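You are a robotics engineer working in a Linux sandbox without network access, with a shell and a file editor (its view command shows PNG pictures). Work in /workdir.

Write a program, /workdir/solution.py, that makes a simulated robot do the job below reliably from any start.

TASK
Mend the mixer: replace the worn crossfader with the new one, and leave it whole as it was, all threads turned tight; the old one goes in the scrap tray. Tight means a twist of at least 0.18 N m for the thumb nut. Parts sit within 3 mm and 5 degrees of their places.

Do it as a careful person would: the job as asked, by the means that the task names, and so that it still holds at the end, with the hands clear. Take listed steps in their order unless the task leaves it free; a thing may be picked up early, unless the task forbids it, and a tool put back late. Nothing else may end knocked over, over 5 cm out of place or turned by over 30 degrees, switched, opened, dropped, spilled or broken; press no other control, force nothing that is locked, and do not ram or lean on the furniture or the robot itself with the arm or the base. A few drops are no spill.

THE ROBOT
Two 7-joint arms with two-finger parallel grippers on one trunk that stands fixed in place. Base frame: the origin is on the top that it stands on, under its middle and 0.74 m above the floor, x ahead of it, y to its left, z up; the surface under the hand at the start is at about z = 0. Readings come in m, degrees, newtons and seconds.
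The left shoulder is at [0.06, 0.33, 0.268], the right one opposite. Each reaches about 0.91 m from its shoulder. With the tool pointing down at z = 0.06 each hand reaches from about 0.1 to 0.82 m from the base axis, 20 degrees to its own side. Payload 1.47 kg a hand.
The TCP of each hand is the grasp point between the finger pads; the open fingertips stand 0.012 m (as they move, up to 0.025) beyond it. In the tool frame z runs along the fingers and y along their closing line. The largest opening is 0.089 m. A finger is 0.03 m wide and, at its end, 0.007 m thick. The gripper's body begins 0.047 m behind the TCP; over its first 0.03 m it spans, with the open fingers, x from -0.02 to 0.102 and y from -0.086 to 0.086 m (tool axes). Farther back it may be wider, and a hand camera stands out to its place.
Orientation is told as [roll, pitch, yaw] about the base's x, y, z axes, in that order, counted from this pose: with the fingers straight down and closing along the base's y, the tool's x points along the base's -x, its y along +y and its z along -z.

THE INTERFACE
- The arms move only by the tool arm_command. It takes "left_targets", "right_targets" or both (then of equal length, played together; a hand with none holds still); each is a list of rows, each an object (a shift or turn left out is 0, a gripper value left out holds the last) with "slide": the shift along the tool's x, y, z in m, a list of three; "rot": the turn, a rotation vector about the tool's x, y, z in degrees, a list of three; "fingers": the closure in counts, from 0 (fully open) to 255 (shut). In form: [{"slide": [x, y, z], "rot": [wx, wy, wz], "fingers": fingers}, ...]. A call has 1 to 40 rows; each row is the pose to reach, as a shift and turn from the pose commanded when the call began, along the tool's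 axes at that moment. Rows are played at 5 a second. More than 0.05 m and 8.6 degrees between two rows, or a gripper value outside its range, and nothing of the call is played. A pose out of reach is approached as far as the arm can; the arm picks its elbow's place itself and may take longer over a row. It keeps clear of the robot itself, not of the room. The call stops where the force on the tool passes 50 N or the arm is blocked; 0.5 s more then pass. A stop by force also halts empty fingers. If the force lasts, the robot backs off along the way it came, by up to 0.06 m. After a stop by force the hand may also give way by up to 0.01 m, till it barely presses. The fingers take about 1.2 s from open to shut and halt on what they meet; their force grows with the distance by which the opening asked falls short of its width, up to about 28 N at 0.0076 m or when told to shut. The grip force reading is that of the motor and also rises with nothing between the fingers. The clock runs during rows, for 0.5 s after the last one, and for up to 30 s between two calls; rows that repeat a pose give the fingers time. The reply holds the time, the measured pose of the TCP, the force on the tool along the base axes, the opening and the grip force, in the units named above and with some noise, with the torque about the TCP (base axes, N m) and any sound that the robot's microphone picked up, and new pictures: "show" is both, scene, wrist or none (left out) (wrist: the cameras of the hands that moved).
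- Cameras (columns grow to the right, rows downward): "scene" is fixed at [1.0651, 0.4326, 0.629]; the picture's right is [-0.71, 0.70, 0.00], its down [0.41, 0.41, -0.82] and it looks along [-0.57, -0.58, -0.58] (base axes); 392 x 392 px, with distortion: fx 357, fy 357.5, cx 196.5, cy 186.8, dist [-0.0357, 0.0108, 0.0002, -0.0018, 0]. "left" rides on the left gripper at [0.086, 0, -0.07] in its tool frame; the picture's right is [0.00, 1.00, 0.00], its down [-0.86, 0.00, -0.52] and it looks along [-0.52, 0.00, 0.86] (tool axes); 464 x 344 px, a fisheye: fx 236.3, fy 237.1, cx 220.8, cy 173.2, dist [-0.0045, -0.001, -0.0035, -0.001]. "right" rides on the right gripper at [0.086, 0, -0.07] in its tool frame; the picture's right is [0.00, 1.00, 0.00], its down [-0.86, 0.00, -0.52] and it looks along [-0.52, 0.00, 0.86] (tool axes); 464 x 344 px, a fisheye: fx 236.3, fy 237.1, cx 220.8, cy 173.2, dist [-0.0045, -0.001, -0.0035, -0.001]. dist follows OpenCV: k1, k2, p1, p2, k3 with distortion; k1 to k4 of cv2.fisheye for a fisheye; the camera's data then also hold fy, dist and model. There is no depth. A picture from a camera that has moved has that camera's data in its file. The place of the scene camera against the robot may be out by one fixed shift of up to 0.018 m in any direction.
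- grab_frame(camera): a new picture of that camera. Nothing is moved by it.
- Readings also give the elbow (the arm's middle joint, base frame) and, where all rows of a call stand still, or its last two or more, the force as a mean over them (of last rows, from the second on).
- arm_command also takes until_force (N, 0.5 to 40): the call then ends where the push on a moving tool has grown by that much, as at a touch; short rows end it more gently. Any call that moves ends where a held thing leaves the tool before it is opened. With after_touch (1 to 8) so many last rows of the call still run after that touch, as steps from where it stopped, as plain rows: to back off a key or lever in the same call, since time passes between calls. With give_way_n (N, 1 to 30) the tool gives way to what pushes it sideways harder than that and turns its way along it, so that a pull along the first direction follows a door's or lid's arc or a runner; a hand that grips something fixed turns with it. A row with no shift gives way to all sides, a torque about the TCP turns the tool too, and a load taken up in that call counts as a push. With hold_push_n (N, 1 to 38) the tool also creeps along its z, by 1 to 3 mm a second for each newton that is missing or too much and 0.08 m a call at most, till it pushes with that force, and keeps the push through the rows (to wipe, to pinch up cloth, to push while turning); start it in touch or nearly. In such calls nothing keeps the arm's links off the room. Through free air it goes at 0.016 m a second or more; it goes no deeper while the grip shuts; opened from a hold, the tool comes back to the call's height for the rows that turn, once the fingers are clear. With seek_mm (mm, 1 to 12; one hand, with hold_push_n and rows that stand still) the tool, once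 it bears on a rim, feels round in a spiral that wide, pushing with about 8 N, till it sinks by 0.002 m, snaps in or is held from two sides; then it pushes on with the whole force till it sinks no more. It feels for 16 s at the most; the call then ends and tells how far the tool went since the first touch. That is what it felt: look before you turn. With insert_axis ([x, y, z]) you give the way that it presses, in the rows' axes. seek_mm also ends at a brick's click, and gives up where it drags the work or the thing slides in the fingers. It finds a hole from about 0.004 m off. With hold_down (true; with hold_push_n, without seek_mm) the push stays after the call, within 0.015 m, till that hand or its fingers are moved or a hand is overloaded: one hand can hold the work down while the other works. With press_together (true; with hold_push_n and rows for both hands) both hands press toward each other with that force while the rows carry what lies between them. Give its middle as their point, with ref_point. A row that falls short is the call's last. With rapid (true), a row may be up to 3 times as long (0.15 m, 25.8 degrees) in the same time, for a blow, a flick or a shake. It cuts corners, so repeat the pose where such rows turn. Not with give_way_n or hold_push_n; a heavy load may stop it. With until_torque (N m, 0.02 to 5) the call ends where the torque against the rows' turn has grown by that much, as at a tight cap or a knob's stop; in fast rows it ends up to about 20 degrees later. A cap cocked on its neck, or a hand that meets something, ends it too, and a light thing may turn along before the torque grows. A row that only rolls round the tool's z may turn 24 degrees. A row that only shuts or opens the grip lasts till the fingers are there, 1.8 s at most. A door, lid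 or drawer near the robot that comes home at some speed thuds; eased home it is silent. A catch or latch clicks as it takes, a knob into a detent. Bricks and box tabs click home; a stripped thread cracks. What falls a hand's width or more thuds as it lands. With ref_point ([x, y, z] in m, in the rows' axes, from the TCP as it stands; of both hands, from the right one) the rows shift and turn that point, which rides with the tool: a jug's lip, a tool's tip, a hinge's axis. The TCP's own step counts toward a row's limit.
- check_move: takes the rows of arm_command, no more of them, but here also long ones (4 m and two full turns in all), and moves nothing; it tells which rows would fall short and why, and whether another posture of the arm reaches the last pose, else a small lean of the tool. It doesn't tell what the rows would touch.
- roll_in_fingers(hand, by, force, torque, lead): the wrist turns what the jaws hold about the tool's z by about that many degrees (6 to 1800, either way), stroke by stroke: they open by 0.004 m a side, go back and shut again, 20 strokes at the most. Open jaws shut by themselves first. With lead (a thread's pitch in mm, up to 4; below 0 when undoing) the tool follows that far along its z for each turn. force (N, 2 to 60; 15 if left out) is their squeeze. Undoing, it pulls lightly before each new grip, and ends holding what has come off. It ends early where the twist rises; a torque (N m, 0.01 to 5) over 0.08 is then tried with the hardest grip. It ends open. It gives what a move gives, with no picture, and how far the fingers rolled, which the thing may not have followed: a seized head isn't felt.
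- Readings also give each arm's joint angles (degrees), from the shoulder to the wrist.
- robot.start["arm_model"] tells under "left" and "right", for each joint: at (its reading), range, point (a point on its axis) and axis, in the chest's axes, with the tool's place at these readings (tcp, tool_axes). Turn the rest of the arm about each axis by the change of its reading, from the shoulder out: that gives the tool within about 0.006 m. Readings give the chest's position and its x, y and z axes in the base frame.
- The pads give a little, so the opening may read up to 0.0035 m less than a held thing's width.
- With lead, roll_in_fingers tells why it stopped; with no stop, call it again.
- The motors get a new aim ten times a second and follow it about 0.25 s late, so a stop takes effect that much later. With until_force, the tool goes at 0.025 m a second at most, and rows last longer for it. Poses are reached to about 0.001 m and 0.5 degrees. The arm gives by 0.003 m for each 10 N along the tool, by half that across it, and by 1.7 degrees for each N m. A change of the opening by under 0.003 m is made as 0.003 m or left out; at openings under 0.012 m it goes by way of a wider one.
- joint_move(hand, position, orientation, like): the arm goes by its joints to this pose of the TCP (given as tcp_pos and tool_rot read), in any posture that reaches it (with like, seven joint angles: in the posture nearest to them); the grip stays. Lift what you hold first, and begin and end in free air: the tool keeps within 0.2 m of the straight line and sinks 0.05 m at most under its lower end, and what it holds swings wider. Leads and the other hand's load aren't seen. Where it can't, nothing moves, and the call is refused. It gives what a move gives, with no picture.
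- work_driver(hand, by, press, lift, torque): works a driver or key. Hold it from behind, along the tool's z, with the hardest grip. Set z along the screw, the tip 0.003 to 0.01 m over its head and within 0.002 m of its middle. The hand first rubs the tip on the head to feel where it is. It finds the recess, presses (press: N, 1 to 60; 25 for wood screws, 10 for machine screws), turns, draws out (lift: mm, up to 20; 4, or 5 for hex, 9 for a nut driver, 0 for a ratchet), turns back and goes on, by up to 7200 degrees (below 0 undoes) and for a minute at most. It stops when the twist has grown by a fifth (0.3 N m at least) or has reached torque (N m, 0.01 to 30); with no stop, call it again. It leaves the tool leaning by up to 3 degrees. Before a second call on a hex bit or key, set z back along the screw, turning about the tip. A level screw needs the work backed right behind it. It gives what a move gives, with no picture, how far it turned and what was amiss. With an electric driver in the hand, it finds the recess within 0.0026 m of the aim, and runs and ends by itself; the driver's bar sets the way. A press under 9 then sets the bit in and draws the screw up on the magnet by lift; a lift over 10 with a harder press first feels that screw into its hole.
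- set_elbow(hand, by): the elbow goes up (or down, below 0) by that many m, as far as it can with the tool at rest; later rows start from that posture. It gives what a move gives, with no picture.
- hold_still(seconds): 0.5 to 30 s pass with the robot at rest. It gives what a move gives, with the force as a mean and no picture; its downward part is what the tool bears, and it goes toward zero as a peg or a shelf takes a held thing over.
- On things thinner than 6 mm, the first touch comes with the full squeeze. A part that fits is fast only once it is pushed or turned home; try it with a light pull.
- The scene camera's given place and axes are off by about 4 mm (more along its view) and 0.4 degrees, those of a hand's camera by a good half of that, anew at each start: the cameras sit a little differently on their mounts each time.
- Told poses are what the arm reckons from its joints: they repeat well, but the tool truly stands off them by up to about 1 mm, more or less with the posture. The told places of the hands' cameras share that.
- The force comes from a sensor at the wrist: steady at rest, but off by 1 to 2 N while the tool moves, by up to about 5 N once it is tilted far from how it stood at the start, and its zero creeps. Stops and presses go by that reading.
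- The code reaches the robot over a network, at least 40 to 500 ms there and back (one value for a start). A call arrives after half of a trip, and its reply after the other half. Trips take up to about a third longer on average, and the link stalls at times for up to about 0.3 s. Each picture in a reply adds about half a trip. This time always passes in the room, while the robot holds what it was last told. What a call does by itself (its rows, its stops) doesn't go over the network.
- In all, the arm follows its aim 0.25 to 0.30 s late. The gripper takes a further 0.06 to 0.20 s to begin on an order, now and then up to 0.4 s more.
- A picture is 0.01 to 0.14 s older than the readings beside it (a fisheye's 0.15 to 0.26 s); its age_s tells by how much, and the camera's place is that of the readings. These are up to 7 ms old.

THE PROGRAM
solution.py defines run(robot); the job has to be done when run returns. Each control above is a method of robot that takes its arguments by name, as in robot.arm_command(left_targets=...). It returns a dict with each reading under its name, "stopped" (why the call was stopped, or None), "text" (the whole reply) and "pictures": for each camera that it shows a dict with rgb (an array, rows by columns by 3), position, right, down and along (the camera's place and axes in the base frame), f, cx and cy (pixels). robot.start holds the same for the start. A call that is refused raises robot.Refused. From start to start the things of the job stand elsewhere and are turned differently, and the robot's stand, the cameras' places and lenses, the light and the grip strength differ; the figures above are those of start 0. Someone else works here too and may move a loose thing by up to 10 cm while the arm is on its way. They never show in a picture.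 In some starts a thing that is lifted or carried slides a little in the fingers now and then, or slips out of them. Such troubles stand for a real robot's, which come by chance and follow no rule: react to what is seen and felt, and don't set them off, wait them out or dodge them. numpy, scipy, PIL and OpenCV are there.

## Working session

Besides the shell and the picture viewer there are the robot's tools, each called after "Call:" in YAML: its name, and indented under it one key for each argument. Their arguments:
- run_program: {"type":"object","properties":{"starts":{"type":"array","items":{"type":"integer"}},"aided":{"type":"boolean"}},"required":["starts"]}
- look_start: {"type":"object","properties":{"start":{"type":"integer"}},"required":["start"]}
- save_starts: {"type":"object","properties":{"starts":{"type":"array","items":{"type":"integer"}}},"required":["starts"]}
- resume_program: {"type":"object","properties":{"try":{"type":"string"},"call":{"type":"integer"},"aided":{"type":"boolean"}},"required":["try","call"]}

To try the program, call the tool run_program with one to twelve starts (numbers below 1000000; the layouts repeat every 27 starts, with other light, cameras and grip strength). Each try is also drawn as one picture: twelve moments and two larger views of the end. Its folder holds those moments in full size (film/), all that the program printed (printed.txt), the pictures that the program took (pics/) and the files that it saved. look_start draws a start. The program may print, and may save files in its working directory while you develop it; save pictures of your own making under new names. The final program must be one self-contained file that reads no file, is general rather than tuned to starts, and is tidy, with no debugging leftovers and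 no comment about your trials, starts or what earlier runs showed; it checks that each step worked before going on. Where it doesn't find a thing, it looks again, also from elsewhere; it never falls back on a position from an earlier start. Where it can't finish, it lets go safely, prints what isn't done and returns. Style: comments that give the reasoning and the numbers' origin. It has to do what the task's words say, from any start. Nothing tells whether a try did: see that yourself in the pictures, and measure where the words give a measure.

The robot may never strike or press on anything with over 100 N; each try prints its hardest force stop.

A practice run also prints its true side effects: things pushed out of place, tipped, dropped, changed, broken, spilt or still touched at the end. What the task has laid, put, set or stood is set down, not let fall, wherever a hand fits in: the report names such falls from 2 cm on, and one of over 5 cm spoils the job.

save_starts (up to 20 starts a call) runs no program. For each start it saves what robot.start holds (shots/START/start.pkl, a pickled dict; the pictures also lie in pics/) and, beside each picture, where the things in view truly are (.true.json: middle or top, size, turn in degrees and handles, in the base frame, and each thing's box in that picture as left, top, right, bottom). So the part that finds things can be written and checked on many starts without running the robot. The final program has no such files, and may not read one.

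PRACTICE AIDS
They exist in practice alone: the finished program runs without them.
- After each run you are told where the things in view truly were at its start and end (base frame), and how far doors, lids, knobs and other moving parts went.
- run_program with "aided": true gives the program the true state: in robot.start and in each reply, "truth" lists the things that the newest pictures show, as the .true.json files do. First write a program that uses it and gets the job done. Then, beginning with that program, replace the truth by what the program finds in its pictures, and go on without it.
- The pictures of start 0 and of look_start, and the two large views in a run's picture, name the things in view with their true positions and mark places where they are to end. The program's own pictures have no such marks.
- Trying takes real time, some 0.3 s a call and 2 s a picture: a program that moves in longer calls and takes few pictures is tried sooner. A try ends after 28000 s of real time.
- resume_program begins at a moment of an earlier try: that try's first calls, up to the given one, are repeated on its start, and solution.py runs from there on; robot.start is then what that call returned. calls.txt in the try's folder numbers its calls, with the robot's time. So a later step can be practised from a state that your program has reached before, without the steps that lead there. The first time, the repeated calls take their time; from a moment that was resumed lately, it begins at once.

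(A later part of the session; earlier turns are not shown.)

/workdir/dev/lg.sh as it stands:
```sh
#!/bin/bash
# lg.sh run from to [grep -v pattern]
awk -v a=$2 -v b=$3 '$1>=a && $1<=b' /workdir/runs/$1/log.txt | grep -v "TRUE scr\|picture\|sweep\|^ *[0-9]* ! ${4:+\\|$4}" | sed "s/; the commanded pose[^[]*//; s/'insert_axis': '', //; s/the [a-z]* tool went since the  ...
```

View /workdir/runs/043_start306/film.png

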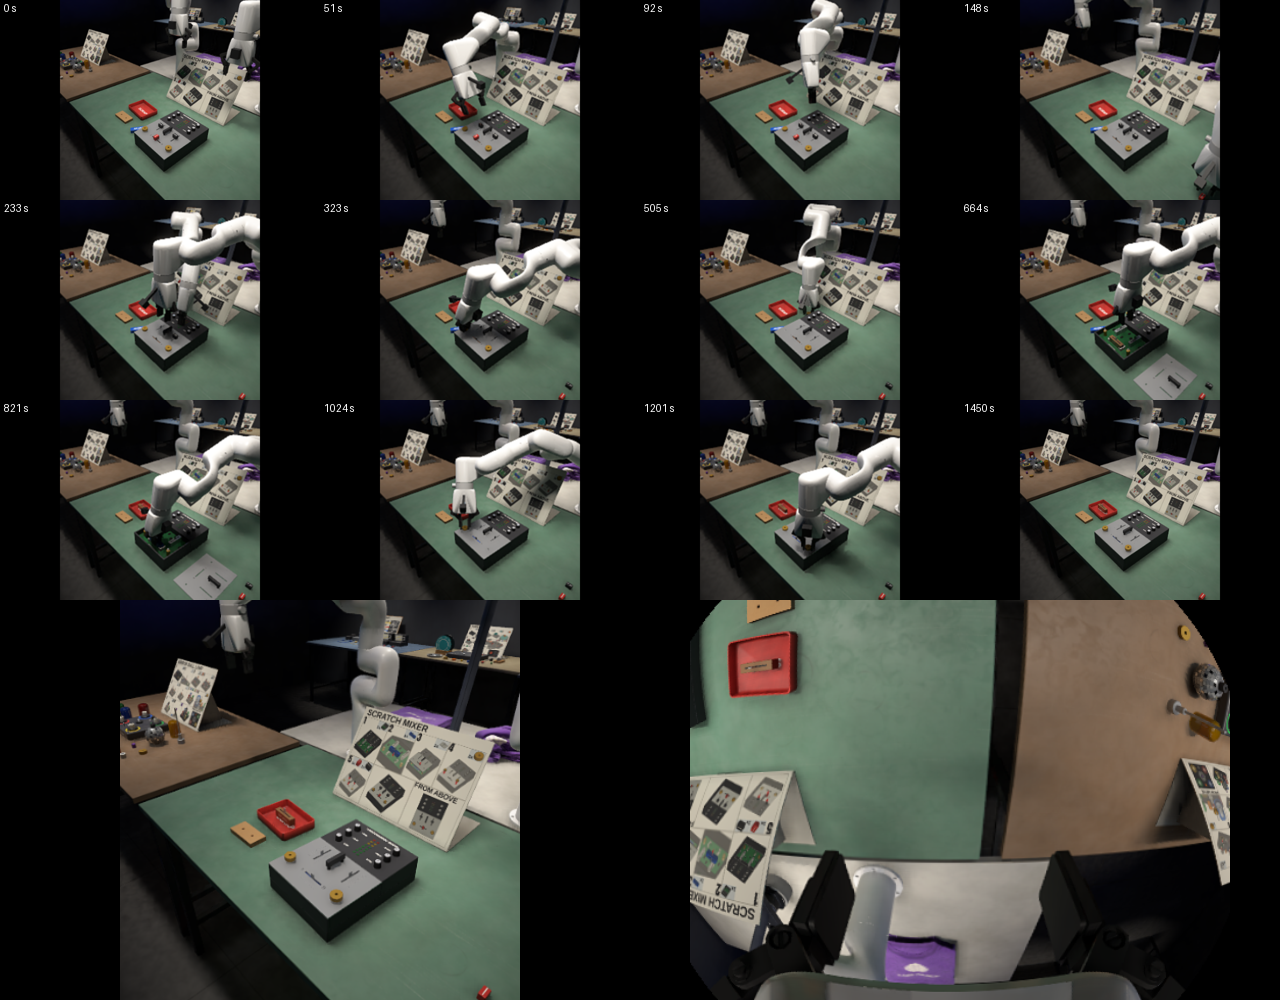

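```bash
cd /workdir && dev/lg.sh 043_start306 1342 1450 | grep -v "TRUE channel fader cap (659" | cut -c1-220 | head -110
```

```text
1342 #643 l 7r (725.4 446.7 32.5) (0 -32 70) F(0.9 -0.5 1.3) Tz 0.09 w36.1 j7 -80 {'until_force': 6} 
1343 #644 l 1r (725.3 446.7 32.4) (0 -32 70) F(0.9 -0.5 1.5) Tz 0.09 w22.1 j7 -80 
1343 grasped grip(w22 (0.0 -25.4 13.5) z(-0.00 0.85 -0.53))
1344 #645 l 3r (724.7 446.8 57.2) (0 -32 70) F(1.0 -0.4 1.1) Tz 0.09 w22.1 j7 -82 
1344 parking left channel fader cap grip(w22 (0.0 -25.4 13.5) z(-0.00 0.85 -0.53)) (730.0 460.0 13.1) yaw -140.7 up (0.00 -0.10 0.99) cpu 0.0
1344 > set_down left (730.0 460.0 13.1) yaw -140.7 up (0.00 -0.10 0.99)
1347 #646 l 10r (716.7 471.5 57.3) (-19 34 110) F(1.4 -0.2 0.6) Tz -0.08 w22.1 j7 -95 EL521 
1348 #647 l set_elbow (717.1 471.1 57.4) (-19 33 110) F(1.4 -0.4 0.7) Tz -0.07 w22.1 j7 -121 EL447 {'by': (0.03692095877778314)} 
1350 #648 l 5r (714.3 478.1 54.0) (0 52 129) F(1.4 -0.3 0.9) Tz -0.14 w22.1 j7 -116 EL490 
1351 #649 l set_elbow (714.4 478.0 54.4) (-0 52 129) F(1.3 -0.4 0.9) Tz -0.12 w22.1 j7 -119 EL477 {'by': (0.007288140468484983)} 
1354 #650 l 13r (714.2 478.5 27.1) (-0 52 129) F(1.1 0.0 1.4) Tz -0.15 w22.1 j7 -121 EL482 {'until_force': 3.5} row 11: TOUCH
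1355 #651 l 1r (714.2 478.5 27.0) (-0 52 129) F(1.2 -0.1 1.0) Tz -0.14 w36.1 j7 -121 EL482 
1356 #652 l 3r (698.8 496.6 45.4) (-0 52 129) F(1.5 -0.3 0.8) Tz -0.15 w36.1 j7 -121 EL486 
1356 > find channel fader cap left (729.3 460.0 28.1) yaw 39.3 up (0.00 0.00 -1.00)
1358 #653 l 4r (702.7 492.0 98.6) (2 45 131) F(1.4 -0.1 0.9) Tz -0.14 w36.1 j7 -108 EL457 
1360 #654 l 5r (715.4 472.8 97.9) (1 7 138) F(1.0 -0.6 0.7) Tz -0.01 w36.1 j7 -63 
1361 #655 l 1r (718.5 469.1 98.3) (0 -0 140) F(0.9 -0.7 0.8) Tz 0.00 w36.1 j7 -56 
1361 view 45 left
1361 recognise channel fader cap 0 starts 0.00 None
1361 TRUE channel fader cap (730 460 11) -141.0 174
1361 recognise channel fader cap 0 starts 0.00 None
1361 TRUE channel fader cap (730 460 11) -141.0 174
1361 recognise channel fader cap 24 starts 0.82 (729.8 457.7 8.5) yaw 39.5 up (-0.00 0.00 -1.00)
1361 TRUE channel fader cap (730 460 11) -141.0 174
1361 recognise channel fader cap 24 starts 0.85 (659.9 527.6 8.5) yaw 98.6
1361 TRUE channel fader cap (730 460 11) -141.0 174
1365 #657 l 9r (673.2 533.3 98.5) (0 -0 68) F(0.9 -0.2 1.0) Tz 0.00 w36.1 j7 -129 EL409 
1366 #658 l 1r (668.1 539.9 98.1) (0 -0 60) F(0.7 -0.3 0.8) Tz 0.01 w36.1 j7 -137 EL414 
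1366 view 46 left
1366 recognise channel fader cap 0 starts 0.00 None
1366 TRUE channel fader cap (730 460 11) -141.0 174
1366 recognise channel fader cap 24 starts 1.08 (671.9 469.4 8.5) yaw -5.0
1366 TRUE channel fader cap (730 460 11) -141.0 174
1366 recognise channel fader cap 24 starts 0.32 (721.0 465.3 11.0) yaw 128.3 up (-1.00 0.00 0.00)
1366 TRUE channel fader cap (730 460 11) -141.0 174
1366 > recover
1371 #660 l 1r (668.3 540.1 98.0) (0 -0 60) F(0.9 -0.4 0.9) Tz 0.01 w49.9 j7 -137 EL414 
1372 #661 l 3r (668.7 539.6 127.4) (0 -0 60) F(0.9 -0.6 0.7) Tz 0.00 w49.9 j7 -137 EL412 
1372 PRINT Trying again: no hand can get at the channel fader cap
1372 > push_on channel fader cap
1372 > fetch channel fader cap function
1372 > find channel fader cap left None
1375 #662 l 7r (668.6 513.1 128.0) (-0 -0 115) F(0.9 -0.5 1.3) Tz 0.00 w49.9 j7 -84 
1377 #663 l 8r (669.0 481.8 127.8) (0 0 178) F(1.0 -0.7 0.9) Tz 0.00 w49.9 j7 -22 
1379 #664 l 6r (668.7 466.8 120.7) (-0 -0 -150) F(1.1 -0.6 1.0) Tz 0.01 w49.9 j7 9 
1379 view 47 left
1379 recognise channel fader cap 1 starts 0.85 (669.6 471.9 8.5) yaw 178.2
1379 TRUE channel fader cap (730 460 11) -141.0 174
1379 recognise channel fader cap 1 starts 0.85 (669.6 471.9 8.5) yaw 178.2
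1379 TRUE channel fader cap (730 460 11) -141.0 174
1379 recognise channel fader cap 24 starts 0.95 (729.4 460.1 8.5) yaw 40.4 up (0.00 0.00 -1.00)
1379 TRUE channel fader cap (730 460 11) -141.0 174
1379 recognise channel fader cap 24 starts 0.58 (728.7 461.4 8.5) yaw 50.9 up (0.00 0.00 -1.00)
1379 TRUE channel fader cap (730 460 11) -141.0 174
1384 #666 l 10r (718.1 459.2 120.8) (0 0 -73) F(0.9 -0.4 1.1) Tz 0.01 w49.9 j7 83 
1385 #667 l set_elbow (718.0 458.8 121.1) (0 0 -73) F(1.0 -0.5 0.8) Tz 0.00 w49.9 j7 89 {'by': (0.014850037023167204)} 
1386 #668 l 3r (733.1 455.3 121.3) (-0 0 -50) F(1.2 -0.4 0.9) Tz 0.01 w49.9 j7 112 
1386 view 48 left
1386 recognise channel fader cap 1 starts 1.03 (669.8 471.3 8.5) yaw 177.7
1386 TRUE channel fader cap (730 460 11) -141.0 174
1386 recognise channel fader cap 24 starts 0.92 (729.3 460.6 8.5) yaw 40.3 up (0.00 0.00 -1.00)
1386 TRUE channel fader cap (730 460 11) -141.0 174
1386 recognise channel fader cap 24 starts 0.41 (730.4 465.2 11.0) yaw -46.3 up (1.00 -0.00 -0.00)
1386 TRUE channel fader cap (730 460 11) -141.0 174
1386 > recover
1391 #670 l 1r (732.8 455.6 121.1) (-0 0 -50) F(0.9 -0.6 1.0) Tz 0.00 w63.9 j7 112 
1392 #671 l 3r (733.2 455.4 151.3) (-0 0 -50) F(1.0 -0.4 0.8) Tz 0.01 w63.9 j7 112 
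1392 PRINT Trying again: no hand can get at the channel fader cap
1392 > push_on channel fader cap
1392 > fetch channel fader cap function
1392 > find channel fader cap left None
1395 #672 l 7r (674.6 447.0 74.7) (-0 0 -80) F(1.0 -0.6 1.1) Tz 0.00 w63.9 j7 82 
1395 view 49 left
1395 recognise channel fader cap 1 starts 0.83 (668.7 472.6 8.5) yaw 177.8
1395 TRUE channel fader cap (730 460 11) -141.0 174
1395 recognise channel fader cap 1 starts 0.83 (668.7 472.6 8.5) yaw 177.8
1395 TRUE channel fader cap (730 460 11) -141.0 174
1395 recognise channel fader cap 24 starts 0.92 (727.9 461.3 8.5) yaw 39.1 up (0.00 0.00 -1.00)
1395 TRUE channel fader cap (730 460 11) -141.0 174
1395 recognise channel fader cap 24 starts 0.55 (725.0 465.2 11.0) yaw -101.5 up (1.00 -0.00 -0.00)
1395 TRUE channel fader cap (730 460 11) -141.0 174
1400 #674 l 10r (699.3 460.1 74.9) (-0 0 -162) F(0.5 -0.4 1.0) Tz -0.01 w63.9 j7 6 
1402 #675 l 8r (718.8 470.7 75.1) (-0 -0 133) F(0.8 -0.7 0.8) Tz 0.00 w63.9 j7 -54 EL403 
1404 #676 l 7r (736.1 480.2 74.5) (0 -0 76) F(0.6 -0.4 1.0) Tz 0.01 w63.9 j7 -109 EL420 
1405 #677 l 2r (741.0 483.5 75.7) (0 -0 60) F(1.0 -0.5 1.1) Tz 0.00 w63.9 j7 -125 EL423 
1405 view 50 left
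1405 recognise channel fader cap 1 starts 1.05 (668.6 471.6 8.5) yaw 177.7
1405 TRUE channel fader cap (730 460 11) -141.0 174
1405 recognise channel fader cap 24 starts 0.80 (729.7 461.0 8.5) yaw 38.3 up (0.00 0.00 -1.00)
1405 TRUE channel fader cap (730 460 11) -141.0 174
1405 recognise channel fader cap 24 starts 0.53 (727.7 462.0 8.5) yaw 38.5 up (0.00 0.00 -1.00)
1405 TRUE channel fader cap (730 460 11) -141.0 174
1405 > recover
1410 #679 l 1r (740.8 482.6 75.1) (0 -0 60) F(0.8 -0.4 0.9) Tz 0.00 w78.0 j7 -125 EL422 
1411 #680 l 3r (741.3 482.5 104.8) (0 -0 60) F(0.7 -0.2 1.4) Tz 0.00 w78.0 j7 -125 EL419 
1411 PRINT Trying again: no hand can get at the channel fader cap
1411 > push_on channel fader cap
1411 > fetch channel fader cap function
1411 > find channel fader cap left None
1413 #681 l set_elbow (741.1 482.4 104.4) (0 -0 60) F(0.9 -0.3 1.0) Tz 0.01 w78.0 j7 -125 EL419 {'by': (0.006009670880599629)} 
1415 #682 l 7r (728.0 478.4 103.8) (0 0 117) F(0.6 -0.9 0.6) Tz 0.00 w78.0 j7 -71 EL403 
1417 #683 l 7r (716.2 475.1 104.7) (0 0 175) F(0.6 -0.2 1.0) Tz 0.01 w78.0 j7 -18 
1420 #684 l 8r (701.6 469.8 104.7) (0 0 -120) F(0.9 -0.5 1.0) Tz 0.01 w78.0 j7 43 
1422 #685 l 9r (685.4 465.0 104.3) (0 0 -46) F(1.1 -0.6 1.1) Tz 0.01 w78.0 j7 111 
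1423 #686 l set_elbow (685.4 465.4 104.7) (0 0 -46) F(0.8 -0.4 1.1) Tz 0.00 w78.0 j7 114 {'by': (0.008603072849158821)} 
1424 #687 l 4r (681.8 464.0 98.2) (-0 0 -30) F(0.8 -0.1 1.0) Tz 0.00 w78.0 j7 128 
1425 #688 l set_elbow (681.9 463.8 98.2) (-0 0 -30) F(0.9 -0.6 1.0) Tz 0.01 w78.0 j7 130 {'by': (0.006226860663155435)} 
1425 view 51 left
1425 recognise channel fader cap 1 starts 1.20 (669.8 471.0 8.5) yaw 175.7
1425 TRUE channel fader cap (730 460 11) -141.0 174
```

```bash
cd /workdir && wc -l dev/src/*.py && cat dev/src/g_job.py
```

```text
   166 dev/src/a_geometry.py
    92 dev/src/b_robot_model.py
   264 dev/src/c_vision.py
   287 dev/src/d_things.py
   227 dev/src/e_arm.py
   437 dev/src/f_scene.py
   629 dev/src/g_job.py
  2102 total


# --------------------------------------------------------------------------- the job

TIGHT = 0.26  # the 0.18 asked for, with room for the sensor's noise and zero
BRACE = 25  # on the mixer's middle, this keeps it down against a pull of as much
FIRM = 30  # to click a part home or draw it off; at about 35 N it would slide in the fingers
TRIES = 7  # for each step; from the third on, things are looked at from other sides


class Job(Scene):

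    def __init__(self, robot):
        super().__init__(robot)
        self.plate_place = None

    def holder(self, part):
        return next((arm for arm in self.arms.values() if arm.held is part), None)

    def over_seat(self, part):
        return bool(part.T[2, 2] > 0.9 and norm((part.T - self.mixer @ part.seat)[:2, 3]) < 6)

    def mark_fitted(self, part):
        part.fitted, part.T = True, self.mixer @ part.seat

    # ---- choosing

    def choices(self, part, T, usable=None, shifts=(None,)):
        """The hands and grips that can take the part at T, the easiest first."""
        obstacles, options = self.obstacles(part), []
        for arm, grip in product(self.arms.values(), part.grips(T, shifts)):
            if arm.reaches(T @ grip.tool):
                posture = arm.posture(T @ grip.tool)
                options.append((posture.effort() + posture.stretch / 40, arm, grip))
        for _, arm, grip in sorted(options, key=lambda option: option[0]):
            if (self.workable(arm, grip, T, obstacles)
                    and (usable is None or usable(arm, grip))):
                yield arm, grip

    def first_workable(self, arm, grip, part, poses, lift=30):
        obstacles = self.obstacles(part)
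        return next((T for T in poses if self.workable(arm, grip.plan, T, obstacles, lift)), None)

    def seat_for(self, arm, grip, part):
        """The part's pose on the mixer that this grip can reach, or None."""
        if (part.seat @ grip.tool)[2, 2] > -0.8:
            return None
        yaws = part.yaws if self.failures > 1 else (0,)  # by preference the same way round as before
        seats = [self.mixer @ part.seat @ turn(Z, yaw) for yaw in yaws]
        return self.first_workable(arm, grip, part, seats)

    def tray_spot(self, arm, grip):
        """A pose of the worn fader in the tray that this grip can reach, or None."""
        poses = [self.tray @ self.worn.lying(x, y, TRAY_FLOOR, yaw, turn(X, lean))
                 for x, y in ((0, 0), (15, 0), (-15, 0), (0, 18), (0, -18))
                 for lean in (90, 270, 0, 15, -15) for yaw in (0, 180)]
        return self.first_workable(arm, grip, self.worn, poses, lift=45)

    def stroke(self, arm, grip, nut):
        """The widest range of the nut's yaw that this grip can turn it through."""
        obstacles, seat = self.obstacles(nut), self.mixer @ nut.seat
        free = [self.workable(arm, grip.plan, seat @ turn(Z, yaw), obstacles, lift=20)
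                for yaw in range(0, 360, 10)]
        runs = [(next((n for n in range(36) if not free[(i + n) % 36]), 28), i) for i in range(36)]
        length, first = max(runs)
        return 10 * first, 10 * (first + min(length, 28) - 1)

    def nut_grips(self, nut):
        """The hands and tilts that can turn a nut, fastest first. Only an upright tool can just roll."""
        seat, options = self.mixer @ nut.seat, []
        for arm in self.arms.values():
            for tilt in TILTS:
                grip = nut.grip(np.eye(4), 0, tilt)
                low, high = self.stroke(arm, grip, nut)
                if high - low >= 60:  # a new grip takes some 4 s
                    seconds = 4 / (high - low) + 0.4 / (ROW_TURN if tilt else ROW_ROLL)
                    stretch = arm.posture(seat @ turn(Z, (low + high) / 2) @ grip.tool).stretch
                    options.append((seconds + abs(stretch - 400) / 1e5 + abs(tilt) / 2000, arm, grip))
        if not options:
            raise GiveUp('no hand can turn a thumb nut')
        return [(arm, grip) for _, arm, grip in sorted(options, key=lambda option: option[0])]

    @cached_property
    def inland(self):
        """Cells of the table that were seen to be bare, and how far each is from one that was not."""
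        xs, ys = np.arange(60, 900, 10), np.arange(-700, 700, 10)
        table = plan_view(self.overviews, ['table'], xs, ys, 0, self.things())['table'] > 0
        steps = cv2.distanceTransform(np.pad(table, 1).astype(np.uint8), cv2.DIST_L2, 5)[1:-1, 1:-1]
        return np.array(list(product(xs, ys, [10])), float), 10 * steps.ravel()

    def free_cells(self, part):
        """Cells of the table, and the room that each has to its edge and to other things."""
        things, (cells, inland) = self.things(part), self.inland
        if part is not self.plate and self.plate.fitted and self.plate_place is not None:
            things += self.plate.shape.moved(self.plate_place)
        # Tall things have to stand farther off, for the hand.
        tall = (things + STAND).depth(cells + 60 * Z) - 25
        return cells, np.minimum.reduce([inland, things.depth(cells), tall])

    def parking(self, arm, grip, part, T, accept=None, swung=None):
        """A free place on the table, as near as may be, for a part that is held as at T.

        It is to lie the same way up as now, if the grip allows, or with the axes swung.
        """
        def fall(rest):  # a steeply tilted finger reaches lower than the part
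            hand = gripper_shape(round(grip.width)).moved(part.lying(0, 0, 0, 0, rest) @ grip.tool)
            return max(1.5 - hand.bottom(), 0)

        rests = sorted(part.rests, key=lambda rest: -rest[2, :3] @ T[2, :3])
        rest = min(rests, key=lambda rest: fall(rest) > 12) if swung is None else swung
        cells, room = self.free_cells(part)
        obstacles, helper, height = self.obstacles(part), self.other(arm), fall(rest)
        robot = STAND + helper.shape() if helper.pressing else STAND
        room = np.minimum(room, robot.depth(cells + 60 * Z) - 25)
        need = 90 if part is self.plate else part.half[0] + 32
        away = norm(cells[:, :2] - SHOULDER[arm.side][:2], axis=1)
        # The way is not to lead over the knobs: what slips there would be hard to get back.
        beyond = np.maximum(apply(inv(self.mixer), cells)[:, 1], 0) * (not part.large)
        cost = (norm(cells[:, :2] - T[:2, 3], axis=1) + 3 * np.maximum(away - 630, 0) + 1.5 * beyond
                - np.minimum(room - need, 20))
        nearest = np.minimum(*(norm(cells[:, :2] - s[:2], axis=1) for s in SHOULDER.values()))
        order = [i for i in np.argsort(cost) if room[i] > need and nearest[i] > 230 and away[i] < 690]
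        spots = (part.lying(*cells[i, :2], height, yaw_of(T @ inv(rest)) + by, rest)
                 for i in order[:600:2] + order[600::9] for by in sorted(range(-180, 180, 15), key=abs))
        if part is self.plate:  # its corners need room too; the place kept for it comes first
            tight = KDTree(cells[room < 15, :2])
            spots = (spot for spot in spots
                     if tight.query(apply(spot, PLATE_EDGES[::4, :3])[:, :2])[0].min() >= 7)
            spots = chain([self.plate_place] * (self.plate_place is not None), spots)
        refused = []  # asking is slow, so no spot is offered that is much like a refused one
        for spot in spots:
            if (not any(apart(spot, U) < 50 and spot[:3, 0] @ U[:3, 0] + spot[:3, 1] @ U[:3, 1] > 1.7
                        for U in refused)
                    and arm.reaches(spot @ grip.tool, slack=-12 if swung is None else -2)
                    and arm.posture(spot @ grip.tool).shape(grip.opening).gap(robot) > 20
                    and self.workable(arm, grip, spot, obstacles, lift=90)):
                if accept is None or accept(spot):
                    return spot
                refused.append(spot)
                if len(refused) > 250:
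                    break
        return None

    def meeting(self, giver, grip, part, usable):
        """Where in the air the other hand can take a fader over: (its pose, the new grip), or None."""
        taker, obstacles = self.other(giver), self.obstacles(part)
        held = gripper_shape(round(grip.opening)).moved(grip.tool)
        takes = [take for rest in part.rests for take in part.grips(rest)
                 if take.width in (18, 76) and take.width != grip.width
                 and min(gripper_shape(round(take.opening)).moved(backed(take.tool, back)).gap(held)
                         for back in (0, 30)) > 3]
        takes = sorted((take for take in takes if usable(taker, take)), key=lambda take: abs(take.tilt))
        for take, z in product(takes[:3], (90, 130, 180, 240, 320)):
            hands, options = ((giver, grip), (taker, take)), []
            for yaw, roll in product(range(0, 360, 15), (45, -45, 32, -32, 58, -58)):
                axes = turn(Z, yaw) @ turn(X, roll)
                ways = [(axes @ g.tool)[:3, 2] for g in (grip, take)]
                # The hands point down and towards each other.
                if max(way[2] for way in ways) > -0.4 or ways[0][1] * giver.sign > -0.18:
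                    continue
                for x, y in product(range(250, 700, 70), range(-280, 281, 70)):
                    T = pose((x, y, z)) @ axes
                    if all(arm.reaches(T @ g.tool, slack=-12) for arm, g in hands):
                        effort = sum(arm.posture(T @ g.tool).effort() for arm, g in hands)
                        options.append((effort + self.floor_at(T[:3, 3]), T))
            for _, T in sorted(options, key=lambda option: option[0]):
                sides = [[arm.posture(backed(T @ g.tool, back)) for back in (0, 70)] for arm, g in hands]
                if (all(p.possible() and p.shape(OPEN).gap(obstacles) > 18 for p in chain(*sides))
                        and all(a.shape(grip.opening).gap(b.shape(take.opening)) > (3 if k == 0 else 16)
                                for k, (a, b) in enumerate(product(*sides)))):
                    return T, take
        return None

    # ---- taking and putting

    def grasp(self, arm, grip, part, T=None):
        """Closes the fingers on a part that stands at T."""
        T = part.T if T is None else T
        goal = T @ grip.tool
        self.approach(arm, grip, part, T)
        if arm.move(goal, 5, until_force=6) and apart(arm.T, goal) < 2.5:
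            arm.move(backed(arm.T, 1))  # the tips met what the part stands on
        if apart(arm.T, goal) < 4:
            arm.tare()
            arm.play([SHUT])
        if not -3.5 < arm.width - grip.width < 2.5:
            part.fitted, part.settled = False, True  # so that it is looked for
            raise Trouble(f'the fingers did not close on the {part.name}')
        # The fingers centre it and set it straight; along them it lies where it was seen.
        missed = (inv(goal) @ arm.T)[:3, 3] * (1, 0, 1)
        return Grip(grip.tool @ pose(missed), grip.width, grip.tilt, grip.opening, grip)

    def approach(self, arm, grip, part, T):
        goal = backed(T @ grip.tool, 34)
        if apart(arm.aim, goal) > 6:
            self.travel(arm, goal, grip.opening)
        if part.fitted:
            arm.settle(goal)

    def take(self, arm, grip, part):
        arm.held, arm.grip = part, grip
        part.fitted = part.settled = False

    def fetch(self, part, usable=lambda arm, grip: True):
        """Picks up a loose part with a usable grip, first moving it to where there is one."""
        def righting(arm, grip):
            return grip.tilt == TILTS[-1] and grip.swung(90)[2, 2] > part.T[2, 2] + 0.5

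        def serves(arm, grip):  # that does not hang on where the part lies, so once is enough to ask
            key = arm, grip.tool.tobytes()
            if key not in verdicts:
                verdicts[key] = usable(arm, grip)
            return verdicts[key]

        def wanted(T):
            return next(self.choices(part, T, righting if part.toppled else serves), None)

        def choose():
            good = wanted(part.T)
            others = (self.choices(part, part.T, shifts=shifts) for shifts in ([None], [0], [-10, 10]))
            return good, good or next(chain(*others), None)

        verdicts = {}
        for _ in range(8):
            arm, grip = choose()[1] or (self.nearest(part.T[:3, 3]), None)
            self.find(part, arm, grip and part.T @ grip.tool)
            if self.over_seat(part):
                self.mark_fitted(part)
                raise Trouble(f'the {part.name} is on its seat, and may be fast there')
            good, some = choose()
            if not some:
                raise Trouble(f'no hand can get at the {part.name}')
            if some[0] is not arm:
                continue
            self.take(arm, self.grasp(self.use(arm), some[1], part), part)
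            arm.move(raised(arm.aim, 25), 10)
            if good and not part.toppled:
                return arm
            if good:
                self.tip_over(arm)
            elif not self.park(arm, wanted):
                break
        raise Trouble(f'the {part.name} cannot be brought into a usable grip')

    def set_down(self, arm, T, height=25):
        """Lowers the held part to T, and lets go only once it bears there."""
        part = arm.held
        self.travel(arm, raised(T @ arm.grip.tool, height))
        met = arm.lower(T @ arm.grip.tool, 10, 3.5)
        if part is self.plate and met is not None and met > 4:  # it hangs askew; a push sets it level
            met = arm.lower(T @ arm.grip.tool, 10, 10)
        if met is None or met > 10:
            raise Trouble(f'the {part.name} does not come to rest where it should')
        part.T, part.settled = pose((part.T - T)[:3, 3] * (1, 1, 0)) @ T, True
        arm.let_go()

    def park(self, arm, accept=None):
        """Puts the held part on the table, if it can in a pose that accept agrees to; tells if so."""
        spot = agreed = self.parking(arm, arm.grip, arm.held, arm.held.T, accept)
        if spot is None:
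            self.retire(self.other(arm))
            spot = self.parking(arm, arm.grip, arm.held, arm.held.T)
        if spot is None:
            raise GiveUp(f'there is no room for the {arm.held.name}')
        self.set_down(arm, spot)
        return agreed is not None

    def tip_over(self, arm):
        """Sets the held part down swung so far that it tips on to its next face."""
        part = arm.held
        for by in (84, 74, 64):
            spot = self.parking(arm, arm.grip, part, part.T, swung=arm.grip.swung(by))
            if spot is not None:
                self.set_down(arm, spot)
                part.T, part.settled = self.fallen(part, part.T), False
                return
        self.park(arm)

    def hand_over(self, giver, usable):
        """Passes a fader to the other hand in a usable grip; that is how it is turned upright."""
< truncated lines 289-332 >
...t):
        """The hand and grip for a pull, and the other hand's brace: the mixer is too light for it."""
        choices, braces = list(islice(self.choices(part, part.T), 16)), {}
        if not choices:
            raise GiveUp(f'no hand can get at the {part.name}')
        for arm, grip in choices if part is not self.plate else ():
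            helper, goal = self.other(arm), part.T @ grip.tool
            busy = union(arm.posture(T).shape(grip.opening)
                         for T in (goal, backed(goal, 34), raised(goal, 45)))
            if helper not in braces:
                braces[helper] = [(T, helper.posture(T).shape(0)) for T in self.braces(helper, part)]
            clear = [T for T, body in braces[helper] if body.gap(busy) > 14]
            if clear:
                kept = [T for T in clear if helper.pressing and apart(T, helper.T) < 8]
                return arm, grip, (kept or clear)[0]
        return *choices[0], None

    def hold_down(self, helper, T):
        """Presses by position: the arm then acts as a spring and pushes back as hard as needed."""
        self.travel(helper, raised(T, 30), SHUT)
        helper.pressing = True
        met = helper.lower(T, 8, 4)
        if met is None or abs(met) > 7:
            raise Trouble('the mixer is not under the helping hand')
        helper.bear(BRACE)

    # ---- taking apart

    def pull_off(self, part):
        """Draws a cap, the plate or the worn fader straight up from its seat."""
        arm, grip, brace = self.plan_pull(part)
        helper = self.other(arm)
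        if brace is None or not helper.pressing or apart(brace, helper.T) > 8:
            self.retire(helper)
            self.locate_mixer(arm, part.T @ grip.tool)
            arm, grip, brace = self.plan_pull(part)
            helper = self.other(arm)
        for _ in range(2):  # where one hand bars the other's way, they come in the other order
            if brace is not None and not helper.pressing:
                self.hold_down(helper, brace)
            self.approach(self.use(arm), grip, part, part.T)
        if brace is not None and not helper.pressing:
            raise Trouble("the hands are in each other's way")
        if not self.mixer_in_sight(arm):
            raise Trouble('the mixer is not where it was')
        self.take(arm, self.grasp(arm, grip, part), part)
        if helper.pressing:  # every stop, even at a touch, takes the push off both hands
            helper.play([helper.aim])
            helper.bear(BRACE)
        start = arm.T
        if not arm.draw(FIRM):
            arm.move(start, 3)
            arm.let_go()
            self.mark_fitted(part)
            raise Trouble(f'the {part.name} does not come off')
        arm.aim = arm.T
        arm.move(raised(start, 42), 10)
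        return arm

    def turn_nut(self, arm, grip, nut, start, end, step=ROW_ROLL, **options):
        """Turns the nut from one yaw towards another along its thread; gives the yaw reached."""
        yaws = sweep_yaws(start, end, min(step, ROW_TURN) if grip.tilt else step)
        if arm.play([nut.tool_at(grip, yaw, yaw - start) for yaw in yaws], **options):
            middle = (start + end) / 2
            end = middle + yaw_of(inv(nut.T @ turn(Z, middle)) @ arm.T @ inv(grip.tool))
        nut.undone += end - start
        return end

    def regrip(self, arm, grip, nut, start, end):
        yaws = sweep_yaws(start, end, ROW_TURN if grip.tilt else ROW_ROLL)
        stopped = arm.play([grip.opening] + [nut.tool_at(grip, yaw) for yaw in yaws] + [SHUT])
        if stopped or abs(arm.width - grip.width) > 3:
            raise Trouble('the nut is no longer between the fingers')
        if norm(arm.load[:2]) > 6:  # the hand gives way to the stud, or it would drag the mixer
            before = arm.aim
            arm.bear(0)
            nut.T = pose((arm.aim - before)[:3, 3]) @ nut.T

    def grasp_nut(self, nut, undoing):
        """Takes hold of a nut on its stud at one end of the stroke; gives hand, grip and stroke."""
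        arm, grip = self.nut_grips(nut)[0]
        self.retire(self.other(arm))
        self.locate_mixer(arm, nut.tool_at(grip, self.stroke(arm, grip, nut)[0 if undoing else 1]))
        low, high = self.stroke(arm, grip, nut)
        self.grasp(arm, grip, nut, nut.tool_at(grip, low if undoing else high) @ inv(grip.tool))
        return arm, grip, low, high

    def unscrew(self, nut):
        """Turns stroke by stroke; near the thread's end a light pull tells when the nut is free."""
        arm, grip, low, high = self.grasp_nut(nut, undoing=True)
        while nut.undone < 2 * nut.thread:
            yaw = self.turn_nut(arm, grip, nut, low, high)
            if nut.undone > nut.thread - 100 and not arm.tug():
                if not arm.move(raised(nut.tool_at(grip, yaw), 14), 3, until_force=6):
                    self.take(arm, grip, nut)
                    arm.move(raised(arm.aim, 18), 10)
                    return arm
            self.regrip(arm, grip, nut, yaw, low)
        raise GiveUp('a thumb nut does not come off')

    def free(self, part):
        """Gets a part into a hand from wherever it is."""
        if part.fitted:
            return self.unscrew(part) if part in self.nuts else self.pull_off(part)
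        return self.holder(part) or self.fetch(part)

    def put_aside(self, part):
        """Takes a part off the mixer and sets it on a free spot of the table."""
        if self.plate_place is None:  # the largest part chooses first
            arm, grip = next(self.choices(self.plate, self.plate.T), (None, None))
            self.plate_place = arm and self.parking(arm, grip, self.plate, self.plate.T)
            if self.plate_place is None:
                raise GiveUp('the plate cannot be reached, or there is no room for it')
        self.park(self.free(part))

    def scrap(self, worn):
        """Sets the worn fader down in the tray, unless it is seen to lie there already."""
        def usable(arm, grip):
            return self.tray_spot(arm, grip) is not None

        if self.holder(worn):  # it would not go as it was held
            self.park(self.holder(worn))
        if not worn.fitted:
            self.find(worn, self.nearest(worn.T[:3, 3]))
            if self.floor_at(worn.T[:3, 3]) == TRAY_FLOOR and worn.T[2, 3] < 23:
                return
        arm = self.free(worn)
        if self.other(arm).pressing:
            self.retire(self.other(arm))
        if not usable(arm, arm.grip):
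            arm = self.hand_over(arm, usable)
        self.locate_tray(arm)
        spot = self.tray_spot(arm, arm.grip)
        if spot is None:
            raise Trouble('the tray is out of reach')
        self.set_down(arm, spot, 45)

    # ---- putting together

    def offer(self, arm, seat):
        """Brings the held part over a seat on the mixer and lowers it to a touch; gives its goal."""
        part = arm.held
        for looked in (False, True):
            self.travel(arm, raised(self.mixer @ seat @ arm.grip.tool, part.entry + 14))
            if part is self.plate or looked or self.mixer_in_sight(arm):
                break
            self.locate_mixer(arm)
        if part is self.plate:
            self.check_hold(arm)
        goal = self.mixer @ seat @ arm.grip.tool
        arm.settle(raised(goal, part.entry + 5))
        arm.lower(goal, 3, 5 if part is self.plate else 3.5)
        return goal

    def push_on(self, part):
        """Fits a cap, the new fader or the plate."""
        def usable(arm, grip):
            return self.seat_for(arm, grip, part) is not None

        def passable(arm, grip):
            return usable(arm, grip) or (grip.width == 76 and self.meeting(arm, grip, part, usable))

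        def home():  # the plate has no catch, but sinks to its level only over both studs
            return arm.T[2, 3] - goal[2, 3] < 2 if part is self.plate else 'snap' in arm.heard

        if part.fitted or self.holder(part):  # the last try went wrong: begin afresh
            self.park(self.free(part))
        if part is self.plate:  # once in the hand, it hides the mixer
            self.locate_mixer(self.nearest(self.mixer[:3, 3]))
        arm = self.fetch(part, passable if part is self.new else usable)
        if not usable(arm, arm.grip):
            arm = self.hand_over(arm, usable)
        seat = self.seat_for(arm, arm.grip, part)
        if seat is None:
            raise Trouble(f'the seat of the {part.name} is out of reach')
        goal = self.offer(arm, inv(self.mixer) @ seat)
        for force in (FIRM, FIRM + 8):
            if not home():
                arm.seek(10 if part is self.plate else force)
            if not home() and part is not self.plate:  # the search may end before the catch takes
                arm.bear(force)
                arm.bear(0)
        if not (home() or arm.tug()):
            raise Trouble(f'the {part.name} does not go home')
        arm.let_go()
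        self.mark_fitted(part)

    def start_nut(self, nut):
        """Sets a nut on its stud and turns it till the thread holds; gives hand, grip and stroke."""
        ways = [(arm, grip.tilt) for arm, grip in self.nut_grips(nut)]
        steepest = abs(ways[0][1]) + 8 * self.failures  # the more upright, the more surely it starts
        handy = {(arm, grip.tilt) for arm, grip in self.choices(nut, nut.T) if abs(grip.tilt) <= steepest}
        way = next((way for way in ways if way in handy), ways[0])
        arm = self.fetch(nut, lambda arm, grip: (arm, grip.tilt) == way)
        grip, (low, high) = arm.grip, self.stroke(arm, arm.grip, nut)
        for _ in range(3):
            goal = raised(self.offer(arm, nut.seat @ turn(Z, high)), nut.thread * nut.climb)
            if arm.T[2, 3] - goal[2, 3] > 1.4:  # it stands on the stud's tip, 2.7 mm above the thread
                arm.seek(5)
            if abs(arm.T[2, 3] - goal[2, 3]) < 2:
                # The stud has centred the nut, so its axis is now known by touch. The first turn
                # bears down a little, or the joints' play may lift it off again.
                arm.held, nut.undone = None, nut.thread
                nut.T = pose((arm.T - goal)[:3, 3] - 1.8 * Z) @ self.mixer @ nut.seat
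                self.turn_nut(arm, grip, nut, high, low)
                nut.T = raised(nut.T, 1.5)
                arm.move(nut.tool_at(grip, low))
                if arm.tug():
                    nut.fitted, arm.grip = True, None
                    self.regrip(arm, grip, nut, low, high)
                    return arm, grip, low, high
                self.take(arm, grip, nut)
            arm.move(raised(arm.aim, 15), 5)
        raise Trouble('the nut does not take on its stud')

    def screw_on(self, nut):
        """Runs a nut down its stud, then tightens it in small steps till the twist is read."""
        if self.holder(nut):  # it would not go on as it was held
            self.park(self.holder(nut))
        arm, grip, low, high = self.grasp_nut(nut, undoing=False) if nut.fitted else self.start_nut(nut)
        yaw, twists = high, []  # the twist after each small step since the nut met resistance
        # The fingers may slip over the nut's corners before the twist is full; then less will do.
        while max(twists, default=0) < (TIGHT if len(twists) < 12 else 0.21):
            if nut.undone < -nut.thread / 2:
                raise Trouble('the nut does not tighten')
            if yaw - low < 10:
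                self.regrip(arm, grip, nut, yaw, high)
                yaw = high
            if twists and max(twists[-5:]) > 0.08:  # it now grows by 0.012 N m a degree
                yaw = self.turn_nut(arm, grip, nut, yaw, yaw - 4)
                twists.append(arm.twist(nut.T[:3, 3]))
            else:
                step = ROW_TURN if nut.undone - (yaw - low) < 200 else ROW_ROLL
                yaw = self.turn_nut(arm, grip, nut, yaw, low, step, until_torque=0.1)
                twists = [0.1] if yaw > low or abs(arm.twist(nut.T[:3, 3])) > 0.06 else []
        arm.let_go()
        if nut.undone > nut.thread / 3:
            self.put_aside(nut)
            raise Trouble('the nut jammed high on its thread')
        nut.undone = 0
        self.mark_fitted(nut)

    # ---- the whole

    def recover(self):
        """Brings both hands into free air after trouble."""
        for arm in self.arms.values():
            part = arm.held
            if part and arm.width < arm.grip.width - 5:
                arm.held = None
                part.settled = self.over_seat(part)
                part.T = self.mixer @ part.seat if part.settled else self.fallen(part, part.T)
            if arm.pressing:
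                self.retire(arm)
            elif arm.held:
                arm.move(raised(arm.aim, 30), 8)
            elif arm.T[2, 3] < 300:
                arm.let_go()

    def attempt(self, step, *arguments):
        """Does a step, if need be again and again. However it fails, the hands are freed first."""
        for self.failures in range(TRIES):
            try:
                return step(*arguments)
            except (Trouble, GiveUp, self.robot.Refused) as trouble:
                for _ in range(2):
                    with suppress(Trouble, self.robot.Refused):
                        self.recover()
                        break
                if isinstance(trouble, GiveUp) or self.failures == TRIES - 1:
                    raise GiveUp(trouble) from None
                print('Trying again:', trouble)

    def steps(self):
        return ([(f'take off a {part.name}', self.put_aside, part) for part in (*self.caps, *self.nuts)]
                + [('take off the plate', self.put_aside, self.plate),
                   ('put the worn crossfader in the tray', self.scrap, self.worn),
                   ('fit the new crossfader', self.push_on, self.new),
                   ('put the plate back', self.push_on, self.plate)]
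                + [('tighten a thumb nut', self.screw_on, nut) for nut in self.nuts]
                + [(f'put a {cap.name} back', self.push_on, cap) for cap in self.caps[::-1]])

    def finish(self):
        """Sets down whatever is still held and draws both hands back."""
        for arm in sorted(self.arms.values(), key=lambda arm: not arm.held):
            try:
                if arm.held:
                    self.attempt(lambda: arm.held and self.park(arm))
                self.attempt(self.retire, arm)
            except GiveUp as reason:
                print(f'The {arm.side} hand is not clear: {reason}.')


def run(robot):
    job = Job(robot)
    steps = job.steps()
    try:
        job.attempt(job.survey)
        while steps:
            job.attempt(*steps[0][1:])
            steps.pop(0)
        print('The crossfader is replaced.')
    except GiveUp as reason:
        print(f'Stopped: {reason}. Not done:', '; '.join(name for name, *_ in steps))
    finally:
        job.finish()
```

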